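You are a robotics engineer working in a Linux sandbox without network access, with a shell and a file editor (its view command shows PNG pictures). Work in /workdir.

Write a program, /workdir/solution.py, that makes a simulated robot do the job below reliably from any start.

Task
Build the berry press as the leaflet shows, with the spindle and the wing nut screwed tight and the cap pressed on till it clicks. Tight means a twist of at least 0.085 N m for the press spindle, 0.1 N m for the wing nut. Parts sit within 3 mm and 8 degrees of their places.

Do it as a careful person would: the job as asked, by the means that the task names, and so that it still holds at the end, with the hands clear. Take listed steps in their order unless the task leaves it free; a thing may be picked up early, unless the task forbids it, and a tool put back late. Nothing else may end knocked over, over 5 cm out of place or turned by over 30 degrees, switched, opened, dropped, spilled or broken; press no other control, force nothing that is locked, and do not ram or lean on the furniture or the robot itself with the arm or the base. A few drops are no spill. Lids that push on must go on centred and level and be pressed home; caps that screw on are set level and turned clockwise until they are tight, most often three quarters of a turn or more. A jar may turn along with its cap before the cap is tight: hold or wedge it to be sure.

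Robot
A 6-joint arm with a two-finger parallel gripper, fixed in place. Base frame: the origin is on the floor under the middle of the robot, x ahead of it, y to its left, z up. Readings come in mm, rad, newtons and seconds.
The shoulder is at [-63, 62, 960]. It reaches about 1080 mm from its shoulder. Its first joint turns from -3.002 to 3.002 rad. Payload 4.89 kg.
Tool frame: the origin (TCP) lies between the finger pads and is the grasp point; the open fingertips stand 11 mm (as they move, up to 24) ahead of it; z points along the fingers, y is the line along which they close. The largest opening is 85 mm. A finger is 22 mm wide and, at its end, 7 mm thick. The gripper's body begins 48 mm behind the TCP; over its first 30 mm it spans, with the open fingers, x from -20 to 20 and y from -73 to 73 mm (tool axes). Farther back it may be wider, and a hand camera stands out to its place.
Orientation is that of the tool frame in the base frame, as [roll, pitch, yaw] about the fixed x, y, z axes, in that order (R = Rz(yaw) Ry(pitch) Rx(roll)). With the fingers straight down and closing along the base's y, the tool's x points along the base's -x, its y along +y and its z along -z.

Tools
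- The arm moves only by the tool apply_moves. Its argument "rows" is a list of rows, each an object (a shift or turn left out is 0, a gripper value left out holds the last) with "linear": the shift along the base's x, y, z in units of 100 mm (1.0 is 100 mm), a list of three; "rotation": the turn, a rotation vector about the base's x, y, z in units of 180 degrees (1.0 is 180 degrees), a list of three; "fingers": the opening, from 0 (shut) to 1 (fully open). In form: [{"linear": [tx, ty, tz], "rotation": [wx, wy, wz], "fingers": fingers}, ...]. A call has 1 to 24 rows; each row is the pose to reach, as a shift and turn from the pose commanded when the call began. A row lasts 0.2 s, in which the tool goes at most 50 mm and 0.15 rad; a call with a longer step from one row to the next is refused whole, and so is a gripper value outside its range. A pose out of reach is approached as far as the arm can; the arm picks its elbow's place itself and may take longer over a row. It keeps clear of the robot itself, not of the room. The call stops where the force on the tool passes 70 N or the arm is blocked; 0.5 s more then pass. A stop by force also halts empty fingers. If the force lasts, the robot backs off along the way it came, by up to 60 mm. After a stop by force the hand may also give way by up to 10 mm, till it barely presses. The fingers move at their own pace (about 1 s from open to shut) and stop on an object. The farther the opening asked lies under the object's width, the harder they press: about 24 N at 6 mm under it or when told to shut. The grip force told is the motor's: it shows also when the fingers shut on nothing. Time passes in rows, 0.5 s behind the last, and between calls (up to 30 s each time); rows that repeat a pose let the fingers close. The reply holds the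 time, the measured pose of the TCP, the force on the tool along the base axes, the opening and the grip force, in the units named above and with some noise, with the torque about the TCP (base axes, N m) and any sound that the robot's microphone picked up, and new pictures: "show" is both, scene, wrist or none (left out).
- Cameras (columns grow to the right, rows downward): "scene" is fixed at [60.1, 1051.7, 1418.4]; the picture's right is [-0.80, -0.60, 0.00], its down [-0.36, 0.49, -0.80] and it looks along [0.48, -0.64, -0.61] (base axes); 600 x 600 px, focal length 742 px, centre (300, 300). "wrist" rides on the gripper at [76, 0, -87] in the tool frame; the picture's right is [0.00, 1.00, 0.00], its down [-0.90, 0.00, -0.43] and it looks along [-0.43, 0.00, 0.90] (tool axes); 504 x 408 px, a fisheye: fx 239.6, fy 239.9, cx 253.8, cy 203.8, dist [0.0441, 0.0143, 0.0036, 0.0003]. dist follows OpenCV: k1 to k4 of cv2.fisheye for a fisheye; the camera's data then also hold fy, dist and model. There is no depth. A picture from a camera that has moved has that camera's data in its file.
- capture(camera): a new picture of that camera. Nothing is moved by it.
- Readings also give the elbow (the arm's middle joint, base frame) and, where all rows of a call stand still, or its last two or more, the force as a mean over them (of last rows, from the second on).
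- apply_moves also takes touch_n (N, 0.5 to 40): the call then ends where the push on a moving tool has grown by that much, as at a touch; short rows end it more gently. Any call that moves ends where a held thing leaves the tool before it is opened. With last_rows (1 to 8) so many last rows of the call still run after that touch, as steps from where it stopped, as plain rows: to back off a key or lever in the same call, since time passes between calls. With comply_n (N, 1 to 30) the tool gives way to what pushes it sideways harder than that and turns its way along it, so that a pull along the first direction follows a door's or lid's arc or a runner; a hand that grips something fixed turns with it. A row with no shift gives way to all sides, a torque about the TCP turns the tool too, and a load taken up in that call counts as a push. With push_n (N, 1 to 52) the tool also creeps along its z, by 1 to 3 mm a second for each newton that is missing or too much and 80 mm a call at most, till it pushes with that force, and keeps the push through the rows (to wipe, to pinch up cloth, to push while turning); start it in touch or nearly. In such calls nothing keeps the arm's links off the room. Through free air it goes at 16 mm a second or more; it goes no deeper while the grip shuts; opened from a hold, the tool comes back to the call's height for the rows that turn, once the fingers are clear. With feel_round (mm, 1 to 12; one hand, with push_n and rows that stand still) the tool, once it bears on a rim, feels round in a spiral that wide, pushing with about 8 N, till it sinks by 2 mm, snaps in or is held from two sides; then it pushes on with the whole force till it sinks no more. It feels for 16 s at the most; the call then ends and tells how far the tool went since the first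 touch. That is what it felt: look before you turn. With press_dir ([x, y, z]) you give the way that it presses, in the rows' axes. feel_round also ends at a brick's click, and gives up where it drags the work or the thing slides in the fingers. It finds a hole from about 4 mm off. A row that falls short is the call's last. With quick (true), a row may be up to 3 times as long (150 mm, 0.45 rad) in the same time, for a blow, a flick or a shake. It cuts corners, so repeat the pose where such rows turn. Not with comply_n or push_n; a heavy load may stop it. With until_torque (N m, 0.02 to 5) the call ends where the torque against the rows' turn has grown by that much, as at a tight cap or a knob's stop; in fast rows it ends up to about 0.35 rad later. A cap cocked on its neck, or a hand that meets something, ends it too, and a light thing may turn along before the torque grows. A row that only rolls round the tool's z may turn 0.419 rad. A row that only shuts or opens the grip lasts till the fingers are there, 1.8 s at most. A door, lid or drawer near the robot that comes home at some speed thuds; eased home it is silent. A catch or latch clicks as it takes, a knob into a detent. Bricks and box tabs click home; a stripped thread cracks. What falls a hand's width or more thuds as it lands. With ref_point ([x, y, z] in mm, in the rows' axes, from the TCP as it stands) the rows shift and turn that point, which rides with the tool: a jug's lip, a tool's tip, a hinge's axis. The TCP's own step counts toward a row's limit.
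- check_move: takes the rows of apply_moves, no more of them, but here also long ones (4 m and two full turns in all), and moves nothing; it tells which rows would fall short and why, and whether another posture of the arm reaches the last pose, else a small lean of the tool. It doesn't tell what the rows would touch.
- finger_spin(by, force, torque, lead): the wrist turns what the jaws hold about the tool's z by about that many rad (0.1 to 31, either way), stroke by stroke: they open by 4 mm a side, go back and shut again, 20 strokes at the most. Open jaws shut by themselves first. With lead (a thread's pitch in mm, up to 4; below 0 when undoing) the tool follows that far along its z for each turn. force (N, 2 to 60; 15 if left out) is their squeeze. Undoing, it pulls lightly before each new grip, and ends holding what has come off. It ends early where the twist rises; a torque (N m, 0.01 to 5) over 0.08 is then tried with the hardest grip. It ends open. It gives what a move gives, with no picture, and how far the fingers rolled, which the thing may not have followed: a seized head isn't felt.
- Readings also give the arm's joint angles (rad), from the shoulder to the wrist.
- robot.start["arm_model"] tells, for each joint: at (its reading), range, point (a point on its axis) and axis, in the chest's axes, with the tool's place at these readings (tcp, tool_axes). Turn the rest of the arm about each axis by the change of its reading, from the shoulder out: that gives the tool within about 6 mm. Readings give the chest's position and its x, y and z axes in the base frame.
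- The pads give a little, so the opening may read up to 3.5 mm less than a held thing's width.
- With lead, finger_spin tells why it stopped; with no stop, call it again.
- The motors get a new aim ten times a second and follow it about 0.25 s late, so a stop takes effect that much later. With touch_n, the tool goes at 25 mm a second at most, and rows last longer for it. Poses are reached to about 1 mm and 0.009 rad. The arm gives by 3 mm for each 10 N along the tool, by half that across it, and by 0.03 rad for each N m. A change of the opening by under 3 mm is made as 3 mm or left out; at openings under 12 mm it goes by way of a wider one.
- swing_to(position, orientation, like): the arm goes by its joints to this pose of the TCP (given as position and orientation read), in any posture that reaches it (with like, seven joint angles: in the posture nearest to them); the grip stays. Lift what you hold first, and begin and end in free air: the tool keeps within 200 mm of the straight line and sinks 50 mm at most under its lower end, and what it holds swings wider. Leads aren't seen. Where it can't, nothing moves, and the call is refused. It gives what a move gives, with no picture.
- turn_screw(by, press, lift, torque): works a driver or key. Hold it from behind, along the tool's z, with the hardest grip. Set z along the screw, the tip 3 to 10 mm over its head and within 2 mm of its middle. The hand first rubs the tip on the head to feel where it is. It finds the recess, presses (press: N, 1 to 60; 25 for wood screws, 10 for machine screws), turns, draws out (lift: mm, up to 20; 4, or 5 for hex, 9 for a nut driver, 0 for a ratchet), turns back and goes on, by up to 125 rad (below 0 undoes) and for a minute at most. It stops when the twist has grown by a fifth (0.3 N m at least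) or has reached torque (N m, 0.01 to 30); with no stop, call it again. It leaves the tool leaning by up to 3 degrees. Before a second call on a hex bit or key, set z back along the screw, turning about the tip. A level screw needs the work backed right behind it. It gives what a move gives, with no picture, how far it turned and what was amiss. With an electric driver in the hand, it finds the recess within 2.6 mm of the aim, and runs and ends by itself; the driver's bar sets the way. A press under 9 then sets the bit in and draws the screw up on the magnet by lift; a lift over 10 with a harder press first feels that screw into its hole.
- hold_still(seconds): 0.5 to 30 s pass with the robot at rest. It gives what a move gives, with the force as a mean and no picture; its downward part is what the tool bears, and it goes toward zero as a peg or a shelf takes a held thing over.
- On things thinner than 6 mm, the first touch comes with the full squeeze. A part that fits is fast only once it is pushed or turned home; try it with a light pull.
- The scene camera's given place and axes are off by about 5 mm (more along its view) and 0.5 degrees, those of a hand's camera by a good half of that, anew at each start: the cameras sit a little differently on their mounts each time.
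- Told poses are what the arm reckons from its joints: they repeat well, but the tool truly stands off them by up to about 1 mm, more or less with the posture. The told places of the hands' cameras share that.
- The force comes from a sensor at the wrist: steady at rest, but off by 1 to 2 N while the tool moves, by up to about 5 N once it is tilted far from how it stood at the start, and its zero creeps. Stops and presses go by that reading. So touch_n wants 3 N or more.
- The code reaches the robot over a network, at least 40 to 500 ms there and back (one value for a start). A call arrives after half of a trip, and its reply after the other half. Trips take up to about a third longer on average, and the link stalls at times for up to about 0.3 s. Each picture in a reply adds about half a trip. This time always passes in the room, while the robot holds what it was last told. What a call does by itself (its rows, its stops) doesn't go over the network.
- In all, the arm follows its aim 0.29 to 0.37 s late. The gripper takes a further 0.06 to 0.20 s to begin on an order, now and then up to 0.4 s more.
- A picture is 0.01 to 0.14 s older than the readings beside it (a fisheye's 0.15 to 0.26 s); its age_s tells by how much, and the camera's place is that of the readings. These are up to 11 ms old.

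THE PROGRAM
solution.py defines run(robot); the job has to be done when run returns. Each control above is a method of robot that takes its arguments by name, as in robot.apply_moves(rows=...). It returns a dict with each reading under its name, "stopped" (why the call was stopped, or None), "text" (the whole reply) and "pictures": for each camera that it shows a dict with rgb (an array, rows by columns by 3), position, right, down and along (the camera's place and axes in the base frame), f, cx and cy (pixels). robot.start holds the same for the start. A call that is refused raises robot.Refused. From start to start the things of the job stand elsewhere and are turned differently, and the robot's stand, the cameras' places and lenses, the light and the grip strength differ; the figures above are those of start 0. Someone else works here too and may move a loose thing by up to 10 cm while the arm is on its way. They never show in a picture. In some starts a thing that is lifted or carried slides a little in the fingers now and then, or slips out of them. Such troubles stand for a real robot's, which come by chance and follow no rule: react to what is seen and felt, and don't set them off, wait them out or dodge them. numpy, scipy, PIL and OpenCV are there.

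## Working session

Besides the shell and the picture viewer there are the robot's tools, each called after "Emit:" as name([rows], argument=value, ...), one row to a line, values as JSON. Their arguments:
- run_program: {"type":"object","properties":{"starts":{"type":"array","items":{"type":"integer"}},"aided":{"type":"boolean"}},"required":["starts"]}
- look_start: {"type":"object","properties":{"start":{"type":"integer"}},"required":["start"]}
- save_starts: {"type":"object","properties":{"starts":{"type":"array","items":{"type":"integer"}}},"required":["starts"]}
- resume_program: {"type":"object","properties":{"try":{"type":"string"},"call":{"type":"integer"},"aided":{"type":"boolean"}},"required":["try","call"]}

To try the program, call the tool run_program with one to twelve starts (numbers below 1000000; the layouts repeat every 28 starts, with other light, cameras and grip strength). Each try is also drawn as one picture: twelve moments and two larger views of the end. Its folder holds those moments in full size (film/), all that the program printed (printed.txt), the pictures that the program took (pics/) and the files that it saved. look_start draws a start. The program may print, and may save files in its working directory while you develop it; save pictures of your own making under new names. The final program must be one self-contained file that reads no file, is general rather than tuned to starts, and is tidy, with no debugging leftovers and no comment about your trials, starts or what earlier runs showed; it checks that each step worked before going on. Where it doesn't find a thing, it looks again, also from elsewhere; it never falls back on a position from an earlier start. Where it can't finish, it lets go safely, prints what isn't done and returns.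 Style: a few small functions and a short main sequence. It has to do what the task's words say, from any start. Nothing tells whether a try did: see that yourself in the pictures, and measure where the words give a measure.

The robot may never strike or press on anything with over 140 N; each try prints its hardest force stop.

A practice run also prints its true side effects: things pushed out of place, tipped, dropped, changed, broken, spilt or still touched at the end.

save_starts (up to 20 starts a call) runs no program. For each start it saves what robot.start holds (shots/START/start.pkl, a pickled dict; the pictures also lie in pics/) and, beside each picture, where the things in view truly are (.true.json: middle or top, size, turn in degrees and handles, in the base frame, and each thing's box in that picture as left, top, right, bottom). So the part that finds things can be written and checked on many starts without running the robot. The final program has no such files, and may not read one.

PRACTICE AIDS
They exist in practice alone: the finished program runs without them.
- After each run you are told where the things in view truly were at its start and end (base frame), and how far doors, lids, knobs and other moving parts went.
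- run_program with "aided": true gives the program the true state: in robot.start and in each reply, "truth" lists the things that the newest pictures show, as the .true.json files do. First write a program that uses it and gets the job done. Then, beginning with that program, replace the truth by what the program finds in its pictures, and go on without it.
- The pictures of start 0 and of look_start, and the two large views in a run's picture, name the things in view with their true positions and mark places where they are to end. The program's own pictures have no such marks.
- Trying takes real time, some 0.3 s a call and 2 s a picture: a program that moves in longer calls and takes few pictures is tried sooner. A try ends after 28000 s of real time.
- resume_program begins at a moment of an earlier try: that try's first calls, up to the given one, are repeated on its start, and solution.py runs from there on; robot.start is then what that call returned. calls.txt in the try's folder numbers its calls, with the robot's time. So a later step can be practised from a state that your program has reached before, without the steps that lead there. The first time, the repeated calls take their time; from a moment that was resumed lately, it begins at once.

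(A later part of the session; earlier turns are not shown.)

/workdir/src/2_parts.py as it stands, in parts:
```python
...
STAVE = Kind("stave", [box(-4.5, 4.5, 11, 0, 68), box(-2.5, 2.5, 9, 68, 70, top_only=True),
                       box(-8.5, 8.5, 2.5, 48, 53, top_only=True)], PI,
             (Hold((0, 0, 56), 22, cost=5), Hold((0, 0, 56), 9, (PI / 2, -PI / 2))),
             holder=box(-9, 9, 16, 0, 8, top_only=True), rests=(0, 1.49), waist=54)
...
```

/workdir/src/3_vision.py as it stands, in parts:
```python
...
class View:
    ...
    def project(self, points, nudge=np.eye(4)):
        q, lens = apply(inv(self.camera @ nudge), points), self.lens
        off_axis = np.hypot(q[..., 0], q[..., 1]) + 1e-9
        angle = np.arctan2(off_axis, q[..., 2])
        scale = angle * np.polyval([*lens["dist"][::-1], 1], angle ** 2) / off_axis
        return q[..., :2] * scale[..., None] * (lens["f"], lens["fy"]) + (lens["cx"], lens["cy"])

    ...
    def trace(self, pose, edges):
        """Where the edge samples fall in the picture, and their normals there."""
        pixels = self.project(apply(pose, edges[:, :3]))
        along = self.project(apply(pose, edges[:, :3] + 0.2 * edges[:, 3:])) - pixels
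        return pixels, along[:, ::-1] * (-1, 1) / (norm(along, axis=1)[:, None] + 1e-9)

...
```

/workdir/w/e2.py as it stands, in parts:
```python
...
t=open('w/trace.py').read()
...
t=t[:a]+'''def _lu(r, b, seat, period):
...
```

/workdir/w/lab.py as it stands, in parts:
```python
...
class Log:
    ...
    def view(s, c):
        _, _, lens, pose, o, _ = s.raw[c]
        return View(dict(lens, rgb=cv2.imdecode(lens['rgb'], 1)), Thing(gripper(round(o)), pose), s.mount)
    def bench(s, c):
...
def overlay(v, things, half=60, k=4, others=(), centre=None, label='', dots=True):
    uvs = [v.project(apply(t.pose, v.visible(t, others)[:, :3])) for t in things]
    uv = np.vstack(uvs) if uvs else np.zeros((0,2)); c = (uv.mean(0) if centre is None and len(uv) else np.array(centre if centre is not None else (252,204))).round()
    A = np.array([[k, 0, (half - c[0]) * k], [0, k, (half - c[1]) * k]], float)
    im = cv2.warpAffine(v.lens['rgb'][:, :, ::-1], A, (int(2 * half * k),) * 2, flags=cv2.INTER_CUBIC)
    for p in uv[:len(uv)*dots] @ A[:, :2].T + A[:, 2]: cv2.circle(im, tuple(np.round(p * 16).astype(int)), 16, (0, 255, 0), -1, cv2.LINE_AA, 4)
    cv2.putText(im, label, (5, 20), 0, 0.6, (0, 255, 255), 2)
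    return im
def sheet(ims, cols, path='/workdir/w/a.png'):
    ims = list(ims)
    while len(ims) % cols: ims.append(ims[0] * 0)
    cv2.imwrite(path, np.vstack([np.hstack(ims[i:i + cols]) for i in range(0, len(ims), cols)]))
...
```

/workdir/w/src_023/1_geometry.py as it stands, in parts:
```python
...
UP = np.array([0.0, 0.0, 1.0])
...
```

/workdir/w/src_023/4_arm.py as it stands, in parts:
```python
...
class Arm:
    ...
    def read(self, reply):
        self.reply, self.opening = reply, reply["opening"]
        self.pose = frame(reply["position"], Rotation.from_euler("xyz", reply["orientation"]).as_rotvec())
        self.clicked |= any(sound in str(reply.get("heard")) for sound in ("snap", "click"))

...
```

Emit:
run_program(starts=[24,14,9,12,0,27], aided=true)

```text
start 24: the program ran to its end; ended at 232 s after 119 calls; force stops 0; side effects: none; picture: runs/024_start24/film.png
truly, at the start (base frame, mm): iron press pan middle [472.0, 541.0, 769.0], turned -173.0 degrees; oak stave middle [375.0, 850.0, 785.0], turned 0.0 degrees; oak stave middle [375.0, 805.0, 785.0], turned 0.0 degrees; oak stave middle [375.0, 760.0, 785.0], turned 0.0 degrees; oak stave middle [375.0, 715.0, 785.0], turned 0.0 degrees; oak stave middle [375.0, 670.0, 785.0], turned 0.0 degrees; oak stave middle [435.0, 850.0, 785.0], turned 0.0 degrees; oak stave middle [435.0, 805.0, 785.0], turned 0.0 degrees; oak stave middle [435.0, 760.0, 785.0], turned 0.0 degrees; oak stave middle [435.0, 715.0, 785.0], turned 0.0 degrees; oak stave middle [435.0, 670.0, 785.0], turned 0.0 degrees; steel hoop middle [545.0, 760.0, 757.0], turned -90.0 degrees; pressing plate middle [555.0, 260.0, 783.0], turned -90.0 degrees; pressing block middle [450.0, 355.0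, 757.0], turned -90.0 degrees; pressing block middle [380.0, 355.0, 757.0], turned -90.0 degrees; thrust washer middle [369.0, 235.0, 754.0], turned 102.0 degrees
truly, at the end (base frame, mm): iron press pan middle [472.0, 541.0, 769.0], turned -173.0 degrees; oak stave middle [375.0, 850.0, 785.0], turned 0.0 degrees; oak stave middle [375.0, 805.0, 785.0], turned 0.0 degrees; oak stave middle [375.0, 760.0, 785.0], turned 0.0 degrees; oak stave middle [375.0, 715.0, 785.0], turned 0.0 degrees; oak stave middle [375.0, 670.0, 785.0], turned 0.0 degrees; oak stave middle [411.0, 865.0, 759.0], turned -17.0 degrees; oak stave middle [435.0, 815.0, 784.0], turned 0.0 degrees; oak stave middle [435.0, 760.0, 785.0], turned 0.0 degrees; oak stave middle [435.0, 715.0, 785.0], turned 0.0 degrees; oak stave middle [435.0, 670.0, 785.0], turned 0.0 degrees; steel hoop middle [545.0, 760.0, 757.0], turned -90.0 degrees; pressing plate middle [555.0, 260.0, 783.0], turned -90.0 degrees; pressing block middle [450.0, 355.0, 757.0], turned -90.0 degrees; pressing block middle [380.0, 355.0, 757.0], turned -90.0 degrees; press spindle middle [560.0, 380.0, 821.0], turned -90.0 degrees
Trying again: the stave slipped out of the fingers.
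Stopped: the stave was not found. Not done: stave, stave, stave, stave, stave, stave, stave, stave, stave, stave, hoop, spindle, plate, block, block, washer, wing nut, cap.

start 14: the program ran to its end; ended at 257 s after 119 calls; force stops 0; side effects: none; picture: runs/024_start14/film.png
truly, at the start (base frame, mm): iron press pan middle [439.0, 578.0, 769.0], turned 43.0 degrees; oak stave middle [325.0, 900.0, 785.0], turned 0.0 degrees; oak stave middle [325.0, 855.0, 785.0], turned 0.0 degrees; oak stave middle [325.0, 810.0, 785.0], turned 0.0 degrees; oak stave middle [325.0, 765.0, 785.0], turned 0.0 degrees; oak stave middle [325.0, 720.0, 785.0], turned 0.0 degrees; oak stave middle [385.0, 900.0, 785.0], turned 0.0 degrees; oak stave middle [385.0, 855.0, 785.0], turned 0.0 degrees; oak stave middle [385.0, 810.0, 785.0], turned 0.0 degrees; oak stave middle [385.0, 765.0, 785.0], turned 0.0 degrees; oak stave middle [385.0, 720.0, 785.0], turned 0.0 degrees; steel hoop middle [495.0, 810.0, 757.0], turned -90.0 degrees; pressing plate middle [505.0, 310.0, 783.0], turned -90.0 degrees; pressing block middle [400.0, 405.0, 757.0], turned -90.0 degrees; pressing block middle [296.0, 385.0, 757.0], turned 37.0 degrees; thrust washer middle [498.0, 138.0, 744.0], turned -102.0 degrees
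truly, at the end (base frame, mm): iron press pan middle [439.0, 578.0, 769.0], turned 42.0 degrees; oak stave middle [325.0, 900.0, 785.0], turned 0.0 degrees; oak stave middle [325.0, 855.0, 785.0], turned 0.0 degrees; oak stave middle [325.0, 810.0, 785.0], turned 0.0 degrees; oak stave middle [325.0, 765.0, 785.0], turned 0.0 degrees; oak stave middle [325.0, 720.0, 785.0], turned 0.0 degrees; oak stave middle [385.0, 900.0, 785.0], turned 2.0 degrees; oak stave middle [385.0, 855.0, 785.0], turned 0.0 degrees; oak stave middle [385.0, 810.0, 785.0], turned 0.0 degrees; oak stave middle [385.0, 765.0, 785.0], turned 0.0 degrees; oak stave middle [385.0, 720.0, 785.0], turned 0.0 degrees; steel hoop middle [495.0, 810.0, 757.0], turned -90.0 degrees; pressing plate middle [505.0, 310.0, 783.0], turned -90.0 degrees; pressing block middle [400.0, 405.0, 757.0], turned -90.0 degrees; pressing block middle [296.0, 385.0, 757.0], turned 37.0 degrees; thrust washer middle [498.0, 138.0, 744.0], turned -102.0 degrees
Trying again: the stave slipped out of the fingers.
Stopped: the stave was not found. Not done: stave, stave, stave, stave, stave, stave, stave, stave, stave, stave, hoop, spindle, plate, block, block, washer, wing nut, cap.

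start 9: the program ran to its end; ended at 278 s after 123 calls; force stops 0; side effects: none; picture: runs/024_start9/film.png
truly, at the start (base frame, mm): iron press pan middle [393.0, 592.0, 769.0], turned 102.0 degrees; oak stave middle [375.0, 900.0, 785.0], turned 0.0 degrees; oak stave middle [375.0, 855.0, 785.0], turned 0.0 degrees; oak stave middle [375.0, 810.0, 785.0], turned 0.0 degrees; oak stave middle [375.0, 765.0, 785.0], turned 0.0 degrees; oak stave middle [375.0, 720.0, 785.0], turned 0.0 degrees; oak stave middle [435.0, 900.0, 785.0], turned 0.0 degrees; oak stave middle [435.0, 855.0, 785.0], turned 0.0 degrees; oak stave middle [435.0, 810.0, 785.0], turned 0.0 degrees; oak stave middle [435.0, 765.0, 785.0], turned 0.0 degrees; oak stave middle [435.0, 720.0, 785.0], turned 0.0 degrees; steel hoop middle [545.0, 810.0, 757.0], turned -90.0 degrees; pressing plate middle [555.0, 310.0, 783.0], turned -90.0 degrees; pressing block middle [450.0, 405.0, 757.0], turned -90.0 degrees; pressing block middle [345.0, 397.0, 757.0], turned 167.0 degrees; thrust washer middle [373.0, 182.0, 744.0], turned -82.0 degrees
truly, at the end (base frame, mm): iron press pan middle [393.0, 592.0, 769.0], turned 102.0 degrees; oak stave middle [337.0, 900.0, 763.0], turned 180.0 degrees; oak stave middle [375.0, 855.0, 785.0], turned 0.0 degrees; oak stave middle [375.0, 810.0, 785.0], turned 0.0 degrees; oak stave middle [375.0, 765.0, 785.0], turned 0.0 degrees; oak stave middle [375.0, 720.0, 785.0], turned 0.0 degrees; oak stave middle [410.0, 898.0, 769.0], turned 59.0 degrees; oak stave middle [435.0, 855.0, 785.0], turned 0.0 degrees; oak stave middle [435.0, 810.0, 785.0], turned 0.0 degrees; oak stave middle [435.0, 765.0, 785.0], turned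 0.0 degrees; oak stave middle [435.0, 720.0, 785.0], turned 0.0 degrees; steel hoop middle [545.0, 810.0, 757.0], turned -90.0 degrees; pressing plate middle [555.0, 310.0, 783.0], turned -90.0 degrees; pressing block middle [450.0, 405.0, 757.0], turned -90.0 degrees; pressing block middle [345.0, 397.0, 757.0], turned 167.0 degrees; thrust washer middle [373.0, 182.0, 744.0], turned -82.0 degrees
Trying again: the stave slipped out of the fingers.
Stopped: the stave was not found. Not done: stave, stave, stave, stave, stave, stave, stave, stave, stave, stave, hoop, spindle, plate, block, block, washer, wing nut, cap.

start 12: the program ran to its end; ended at 562 s after 322 calls; force stops 0; side effects: none; picture: runs/024_start12/film.png
truly, at the start (base frame, mm): iron press pan middle [605.0, 470.0, 769.0], turned -90.0 degrees; oak stave middle [475.0, 800.0, 785.0], turned 0.0 degrees; oak stave middle [475.0, 755.0, 785.0], turned 0.0 degrees; oak stave middle [475.0, 710.0, 785.0], turned 0.0 degrees; oak stave middle [475.0, 665.0, 785.0], turned 0.0 degrees; oak stave middle [475.0, 620.0, 785.0], turned 0.0 degrees; oak stave middle [535.0, 800.0, 785.0], turned 0.0 degrees; oak stave middle [535.0, 755.0, 785.0], turned 0.0 degrees; oak stave middle [535.0, 710.0, 785.0], turned 0.0 degrees; oak stave middle [535.0, 665.0, 785.0], turned 0.0 degrees; oak stave middle [535.0, 620.0, 785.0], turned 0.0 degrees; steel hoop middle [443.0, 482.0, 757.0], turned 86.0 degrees; pressing plate middle [655.0, 210.0, 783.0], turned -90.0 degrees; pressing block middle [550.0, 305.0, 757.0], turned -90.0 degrees; pressing block middle [480.0, 305.0, 757.0], turned -90.0 degrees; thrust washer middle [704.0, 81.0, 744.0], turned -179.0 degrees
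truly, at the end (base frame, mm): iron press pan middle [605.0, 470.0, 769.0], turned -90.0 degrees; oak stave middle [661.0, 455.0, 809.0], turned 72.0 degrees; oak stave middle [587.0, 509.0, 809.0], turned 36.0 degrees; oak stave middle [569.0, 455.0, 809.0], turned 108.0 degrees; oak stave middle [475.0, 665.0, 785.0], turned 0.0 degrees; oak stave middle [475.0, 620.0, 785.0], turned 0.0 degrees; oak stave middle [615.0, 422.0, 809.0], turned 0.0 degrees; oak stave middle [644.0, 509.0, 809.0], turned 144.0 degrees; oak stave middle [587.0, 674.0, 757.0], turned -75.0 degrees; oak stave middle [535.0, 670.0, 785.0], turned 0.0 degrees; oak stave middle [535.0, 615.0, 785.0], turned 0.0 degrees; steel hoop middle [443.0, 482.0, 757.0], turned 86.0 degrees; pressing plate middle [655.0, 210.0, 783.0], turned -90.0 degrees; pressing block middle [550.0, 305.0, 757.0], turned -90.0 degrees; pressing block middle [480.0, 305.0, 757.0], turned -90.0 degrees; thrust washer middle [704.0, 81.0, 744.0], turned -179.0 degrees
Trying again: the stave slipped out of the fingers.
Trying again: the stave slipped out of the fingers.
Trying again: the stave slipped out of the fingers.
Trying again: the stave slipped out of the fingers.
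Stopped: the stave was not found. Not done: stave, stave, stave, stave, stave, hoop, spindle, plate, block, block, washer, wing nut, cap.

start 0: the program ran to its end; ended at 1465 s after 709 calls; force stops 0; side effects: none; picture: runs/024_start0/film.png
truly, at the start (base frame, mm): iron press pan middle [494.0, 429.0, 769.0], turned 26.0 degrees; oak stave middle [413.0, 750.0, 785.0], turned 1.0 degrees; oak stave middle [414.0, 705.0, 785.0], turned 1.0 degrees; oak stave middle [414.0, 660.0, 785.0], turned 1.0 degrees; oak stave middle [415.0, 615.0, 785.0], turned 1.0 degrees; oak stave middle [416.0, 570.0, 785.0], turned 1.0 degrees; oak stave middle [473.0, 751.0, 785.0], turned 1.0 degrees; oak stave middle [474.0, 706.0, 785.0], turned 1.0 degrees; oak stave middle [474.0, 661.0, 785.0], turned 1.0 degrees; oak stave middle [475.0, 616.0, 785.0], turned 1.0 degrees; oak stave middle [476.0, 571.0, 785.0], turned 1.0 degrees; steel hoop middle [584.0, 663.0, 757.0], turned -89.0 degrees; pressing plate middle [602.0, 163.0, 783.0], turned -89.0 degrees; pressing block middle [496.0, 256.0, 757.0], turned -89.0 degrees; pressing block middle [394.0, 250.0, 757.0], turned -7.0 degrees; thrust washer middle [604.0, 58.0, 754.0], turned -32.0 degrees
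truly, at the end (base frame, mm): iron press pan middle [494.0, 430.0, 769.0], turned 26.0 degrees; oak stave middle [483.0, 486.0, 809.0], turned 8.0 degrees; oak stave middle [467.0, 396.0, 809.0], turned -28.0 degrees; oak stave middle [513.0, 481.0, 809.0], turned -28.0 degrees; oak stave middle [446.0, 417.0, 809.0], turned 116.0 degrees; oak stave middle [538.0, 430.0, 809.0], turned 80.0 degrees; oak stave middle [534.0, 460.0, 809.0], turned -64.0 degrees; oak stave middle [442.0, 447.0, 809.0], turned -100.0 degrees; oak stave middle [524.0, 404.0, 809.0], turned 44.0 degrees; oak stave middle [456.0, 473.0, 809.0], turned 44.0 degrees; oak stave middle [496.0, 390.0, 809.0], turned 8.0 degrees; steel hoop middle [490.0, 438.0, 835.0], turned -154.0 degrees; pressing plate middle [490.0, 439.0, 817.0], turned -59.0 degrees; pressing block middle [490.0, 439.0, 857.0], turned 26.0 degrees; pressing block middle [490.0, 439.0, 871.0], turned 116.0 degrees; thrust washer middle [490.0, 439.0, 882.0], turned 9.0 degrees
Trying again: the stave slipped out of the fingers.
Trying again: the stave slipped out of the fingers.
Trying again: the stave slipped out of the fingers.
Trying again: the hoop slipped out of the fingers.
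Trying again: the plate slipped out of the fingers.
Trying again: the block slipped out of the fingers.
Trying again: the washer slipped out of the fingers.
Trying again: the wing nut slipped out of the fingers.
Trying again: the cap slipped out of the fingers.
The press is built.

start 27: the program ran to its end; ended at 252 s after 118 calls; force stops 0; side effects: none; picture: runs/024_start27/film.png
truly, at the start (base frame, mm): iron press pan middle [583.0, 448.0, 769.0], turned -5.0 degrees; oak stave middle [475.0, 800.0, 785.0], turned 0.0 degrees; oak stave middle [475.0, 755.0, 785.0], turned 0.0 degrees; oak stave middle [475.0, 710.0, 785.0], turned 0.0 degrees; oak stave middle [475.0, 665.0, 785.0], turned 0.0 degrees; oak stave middle [475.0, 620.0, 785.0], turned 0.0 degrees; oak stave middle [535.0, 800.0, 785.0], turned 0.0 degrees; oak stave middle [535.0, 755.0, 785.0], turned 0.0 degrees; oak stave middle [535.0, 710.0, 785.0], turned 0.0 degrees; oak stave middle [535.0, 665.0, 785.0], turned 0.0 degrees; oak stave middle [535.0, 620.0, 785.0], turned 0.0 degrees; steel hoop middle [645.0, 710.0, 757.0], turned -90.0 degrees; pressing plate middle [655.0, 210.0, 783.0], turned -90.0 degrees; pressing block middle [550.0, 305.0, 757.0], turned -90.0 degrees; pressing block middle [446.0, 366.0, 757.0], turned -128.0 degrees; thrust washer middle [550.0, 215.0, 754.0], turned -90.0 degrees
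truly, at the end (base frame, mm): iron press pan middle [583.0, 448.0, 769.0], turned -5.0 degrees; oak stave middle [475.0, 800.0, 785.0], turned 0.0 degrees; oak stave middle [475.0, 755.0, 785.0], turned 0.0 degrees; oak stave middle [475.0, 710.0, 785.0], turned 0.0 degrees; oak stave middle [475.0, 665.0, 785.0], turned 0.0 degrees; oak stave middle [475.0, 620.0, 785.0], turned 0.0 degrees; oak stave middle [568.0, 802.0, 766.0], turned -180.0 degrees; oak stave middle [535.0, 755.0, 785.0], turned 0.0 degrees; oak stave middle [535.0, 710.0, 785.0], turned 0.0 degrees; oak stave middle [535.0, 665.0, 785.0], turned 0.0 degrees; oak stave middle [535.0, 620.0, 785.0], turned 0.0 degrees; steel hoop middle [645.0, 710.0, 757.0], turned -90.0 degrees; pressing plate middle [655.0, 210.0, 783.0], turned -90.0 degrees; pressing block middle [550.0, 305.0, 757.0], turned -90.0 degrees; pressing block middle [446.0, 366.0, 757.0], turned -128.0 degrees; thrust washer middle [550.0, 215.0, 754.0], turned -90.0 degrees
Trying again: the stave slipped out of the fingers.
Stopped: the stave was not found. Not done: stave, stave, stave, stave, stave, stave, stave, stave, stave, stave, hoop, spindle, plate, block, block, washer, wing nut, cap.
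```

```bash
cd /workdir; for s in 24 14 9 27 12; do echo == $s; sed -n '/FAULT/,$p' runs/024_start$s/trace.txt | grep -v "call \|stayed\|feel\|SITS\|load stave\|grip w" | cut -c1-170 | tail -12; done; echo == 0; grep -A4 "FAULT" runs/024_start0/trace.txt | grep -v "call \|Trying\|^--" | cut -c1-170
cat > w/t1.py <<'E'
from lab import *
ims=[]
for s in (24,14,9,27,12):
    L=Log(f'024_start{s}'); import re
    c=[int(m.group(1)) for m in re.finditer(r'c(\d+)\] FAULT', open(f'/workdir/runs/024_start{s}/trace.txt').read())][-1]
    ids=[k for k in L.ids if k>c]; b=L.bench(ids[0]); st=[t for t in b.loose if t.kind is STAVE][-1]
    for k in (ids[1],ids[3]):
        v=L.view(k); ims.append(overlay(v,[],half=75,k=2,centre=v.project(st.at+20*UP),label=f'{s} c{k}'))
sheet(ims[::2]+ims[1::2],5)
E
cd w; python3 t1.py
```

```text
== 24
[ 108.1 c43] FAULT drop False stave at [430. 758. 840.]
Trying again: the stave slipped out of the fingers.
[ 131.3 c57] measure False 0.14 stave [319.7 723.1 754.5] yaw -89.8 tilt 85.4 s 0.16 d[ 0. -0.  0.] r[ 0.  0. -0.] []
[ 183.0 c89] measure False 0.00 stave [298.9 394.9 745.2] yaw -100.4 tilt 88.8 s 0.13 d[ 0. -0.  0.] r[-0.  0. -0.] []
[ 229.1 c117] measure False 0.11 stave [318.8 568.8 744.6] yaw 90.0 tilt 85.4 s 0.02 d[ 0. -0.  0.] r[ 0.  0. -0.] []
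Stopped: the stave was not found. Not done: stave, stave, stave, stave, stave, stave, stave, stave, stave, stave, hoop, spindle, plate, block, block, washer, wing nut, ca
[ 231.7 c119] cpu 47 views 54
== 14
[ 117.8 c43] FAULT drop False stave at [390. 881. 839.]
Trying again: the stave slipped out of the fingers.
[ 143.4 c57] measure False 0.15 stave [270.3 708.2 754.6] yaw 89.3 tilt 85.4 s 0.32 d[-0. -0.  0.] r[-0.  0. -0.] []
[ 202.2 c89] measure False 0.03 stave [263.2 582.5 780.1] yaw -111.1 tilt 96.6 s 0.18 d[ 0. -0.  0.] r[-0.  0.  0.] []
[ 253.5 c117] measure False 0.13 stave [271.  693.2 754.3] yaw 98.6 tilt 84.9 s 0.15 d[ 0.  0. -0.] r[-0. -0. -0.] []
Stopped: the stave was not found. Not done: stave, stave, stave, stave, stave, stave, stave, stave, stave, stave, hoop, spindle, plate, block, block, washer, wing nut, ca
[ 256.7 c119] cpu 48 views 54
== 9
[ 123.0 c43] FAULT drop False stave at [430. 882. 840.]
Trying again: the stave slipped out of the fingers.
[ 149.7 c57] measure False 0.10 stave [320.1 834.6 749.6] yaw 86.6 tilt 86.6 s 0.19 d[ 0. -0.  0.] r[ 0. -0.  0.] []
[ 168.0 c67] measure False 0.10 stave [313.6 832.6 751.7] yaw 86.0 tilt 87.5 s 0.21 d[ 0. -0.  0.] r[-0.  0.  0.] []
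[ 219.1 c93] measure False 0.05 stave [320.7 487.  758.5] yaw -96.7 tilt 98.8 s 0.13 d[-0.  0.  0.] r[-0.  0.  0.] []
[ 274.1 c121] measure False 0.02 stave [321.6 732.9 750.1] yaw 178.7 tilt 0.0 s 0.04 d[0. 0. 0.] r[0. 0. 0.] []
Stopped: the stave was not found. Not done: stave, stave, stave, stave, stave, stave, stave, stave, stave, stave, hoop, spindle, plate, block, block, washer, wing nut, ca
[ 277.6 c123] cpu 49 views 56
== 27
[ 114.3 c42] FAULT drop False stave at [543. 764. 840.]
Trying again: the stave slipped out of the fingers.
[ 140.3 c56] measure False 0.06 stave [419.9 611.9 744.5] yaw 89.8 tilt 85.4 s 0.22 d[0. 0. 0.] r[ 0. -0.  0.] []
[ 197.4 c88] measure False 0.05 stave [420.3 281.2 747.5] yaw 82.6 tilt 93.1 s 0.13 d[ 0. -0.  0.] r[ 0. -0. -0.] []
[ 248.7 c116] measure False 0.04 stave [390.2 475.2 754.9] yaw -80.4 tilt 92.9 s 0.11 d[ 0. -0. -0.] r[-0.  0.  0.] []
Stopped: the stave was not found. Not done: stave, stave, stave, stave, stave, stave, stave, stave, stave, stave, hoop, spindle, plate, block, block, washer, wing nut, ca
[ 251.8 c118] cpu 47 views 54
== 12
[ 389.9 c209] FAULT drop False stave at [550. 600. 840.]
Trying again: the stave slipped out of the fingers.
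[ 412.1 c223] measure True 0.43 stave [554.6 665.5 754.3] yaw 14.9 tilt 85.4 s 0.43 d[0.1 0.6 0.3] r[-0.2  0.   0. ] [0.35, 0.49]
[ 412.1 c223]   truth [587.0, 674.0, 757.0] yaw -75.0 tilt 85 mine [588.4 674.5 757.1]
[ 416.8 c227] measure True 0.32 stave [475.5 709.8 749.8] yaw 89.7 tilt 0.0 s 0.32 d[ 0.1 -0.1 -0. ] r[0.  0.  0.1] [0.3, 0.34]
[ 454.3 c246] measure False 0.15 stave [535.7 664.7 749.9] yaw 90.1 tilt 0.0 s 0.29 d[0. 0. 0.] r[0. 0. 0.] []
[ 467.5 c256] measure False 0.16 stave [535.4 674.8 750.1] yaw 94.1 tilt 0.0 s 0.16 d[0. 0. 0.] r[ 0.  0. -0.] []
[ 480.8 c266] measure False 0.17 stave [535.9 674.5 750.1] yaw 87.3 tilt 0.0 s 0.15 d[0. 0. 0.] r[0. 0. 0.] []
[ 518.5 c292] measure False 0.07 stave [421.2 605.3 744.7] yaw 84.3 tilt 89.7 s 0.23 d[0. 0. 0.] r[-0.  0. -0.] []
[ 560.0 c320] measure False 0.12 stave [418.6 360.6 751.2] yaw 75.9 tilt 86.3 s 0.24 d[ 0. -0.  0.] r[ 0. -0. -0.] []
Stopped: the stave was not found. Not done: stave, stave, stave, stave, stave, hoop, spindle, plate, block, block, washer, wing nut, cap.
[ 562.1 c322] cpu 69 views 127
== 0
[ 104.4 c42] FAULT drop False stave at [473. 752. 839.]
[ 125.8 c56] measure True 0.23 stave [472.7 751.6 750. ] yaw 89.4 tilt 0.0 s 0.23 d[ 0.3 -0.  -0. ] r[ 0.   0.  -1.1] [0.25, 0.31]
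[ 125.8 c56]   grip w 9 yaw 179 lean 0 gap 10.0 | yaw 116 lean 0 gap 10.0 | cost 0 2 0
[ 132.0 c58]   stayed stave True d[-0.   0.9  0. ] r[ 0.   0.  -0.8] s 0.29
[ 210.0 c99] FAULT drop False stave at [474. 707. 822.]
[ 231.5 c113] measure True 0.22 stave [473.6 707.3 750.1] yaw 90.9 tilt 0.0 s 0.22 d[0.4 0.  0. ] r[ 0.   0.  -0.7] [0.21, 0.27]
[ 231.5 c113]   grip w 9 yaw -179 lean 0 gap 10.0 | yaw 80 lean 0 gap 10.0 | cost 0 2 0
[ 238.0 c115]   stayed stave True d[-0.1  0.3  0. ] r[0.  0.  0.7] s 0.14
[ 357.2 c177] FAULT drop False stave at [447. 601. 840.]
[ 380.8 c191] measure False 0.03 stave [321.4 504.7 754.6] yaw -89.5 tilt 85.4 s 0.22 d[-0. -0.  0.] r[-0. -0. -0.] []
[ 395.6 c201] measure False 0.05 stave [341.5 392.1 744.5] yaw 89.6 tilt 85.4 s 0.07 d[ 0.  0. -0.] r[ 0.  0. -0.] []
[ 438.8 c227] measure False 0.00 stave [349.8 331.6 754.6] yaw 90.1 tilt 85.4 s 0.13 d[ 0. -0.  0.] r[-0.  0. -0.] []
[ 683.2 c358] FAULT drop False hoop at [561. 644. 797.]
[ 707.2 c372] measure True 0.54 hoop [583.1 663.1 750. ] yaw 92.6 tilt 0.0 s 0.54 d[0.5 0.2 0. ] r[0.  0.  0.7] [0.55, 0.52]
[ 707.2 c372]   grip w 12 yaw 93 lean 0 gap 2.6 | yaw 26 lean 0 gap 7.1 | cost 0 1 27
[ 711.6 c374]   stayed hoop True d[-0.1  0.5  0. ] r[0.  0.  0.4] s 0.65
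[ 939.9 c420] FAULT drop False plate at [578. 225. 790.]
[ 964.4 c434] measure True 0.64 plate [595.  183.  749.9] yaw -0.0 tilt 0.0 s 0.64 d[0.5 0.2 0. ] r[ 0.  0. -0.] [0.65, 0.62]
[ 964.4 c434]   grip w 29.5 yaw -0 lean 0 gap 10.0 | yaw 26 lean 0 gap -5.1 | cost 0 0 0
[ 967.5 c436]   stayed plate True d[-0.2  0.2  0. ] r[0. 0. 0.] s 0.62
[1013.7 c459] FAULT drop False block at [495. 287. 809.]
[1036.5 c473] measure True 0.55 block [494.9 259.  750. ] yaw 90.4 tilt 0.0 s 0.55 d[ 0.5 -0.2  0. ] r[0. 0. 0.] [0.43, 0.64]
[1036.5 c473]   grip w 28 yaw -90 lean 0 gap 3.3 | yaw 26 lean 0 gap 6.0 | cost 0 2 23
[1042.2 c475]   stayed block True d[-0.4 -0.1  0. ] r[ 0.   0.  -0.3] s 0.44
[1124.8 c519] FAULT drop False washer at [557. 215. 770.]
[1151.0 c533] measure True 0.67 washer [574.1 161.7 749.9] yaw 179.3 tilt 0.0 s 0.67 d[-0.3 -0.5 -0. ] r[0. 0. 0.] [0.66, 0.64]
[1151.0 c533]   grip w 27.5 yaw -1 lean 0 gap 2.7 | yaw 26 lean 0 gap 2.9 | cost 0 0 26
[1154.5 c535]   stayed washer True d[-0.1  0.2  0. ] r[0. 0. 0.] s 0.65
[1198.9 c559] FAULT drop False wing nut at [420. 218. 770.]
[1222.2 c573] measure True 0.44 wing nut [411.4 189.4 750.2] yaw 142.2 tilt 0.0 s 0.44 d[ 0.2 -1.5  0.2] r[0. 0. 0.] [0.33, 0.52]
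[1222.2 c573]   grip w 26 yaw -38 lean 0 gap 3.4 | yaw 26 lean 0 gap 6.0 | cost 0 1 22
[1226.1 c575]   stayed wing nut True d[-0.4  0.1  0. ] r[ 0.   0.  -0.1] s 0.45
[1401.7 c673] FAULT drop False cap at [450.  71. 770.]
[1425.0 c687] measure True 0.67 cap [448.8  56.7 749.9] yaw -0.0 tilt 0.0 s 0.67 d[ 0.3 -0.2 -0. ] r[ 0.  0. -0.] [0.64, 0.61]
[1425.0 c687]   grip w 21.6 yaw -30 lean 0 gap 7.1 | yaw 26 lean 0 gap 8.2 | cost 0 0 4
[1428.5 c689]   stayed cap True d[-0.5  0.   0. ] r[ 0. -0.  0.] s 0.55
```

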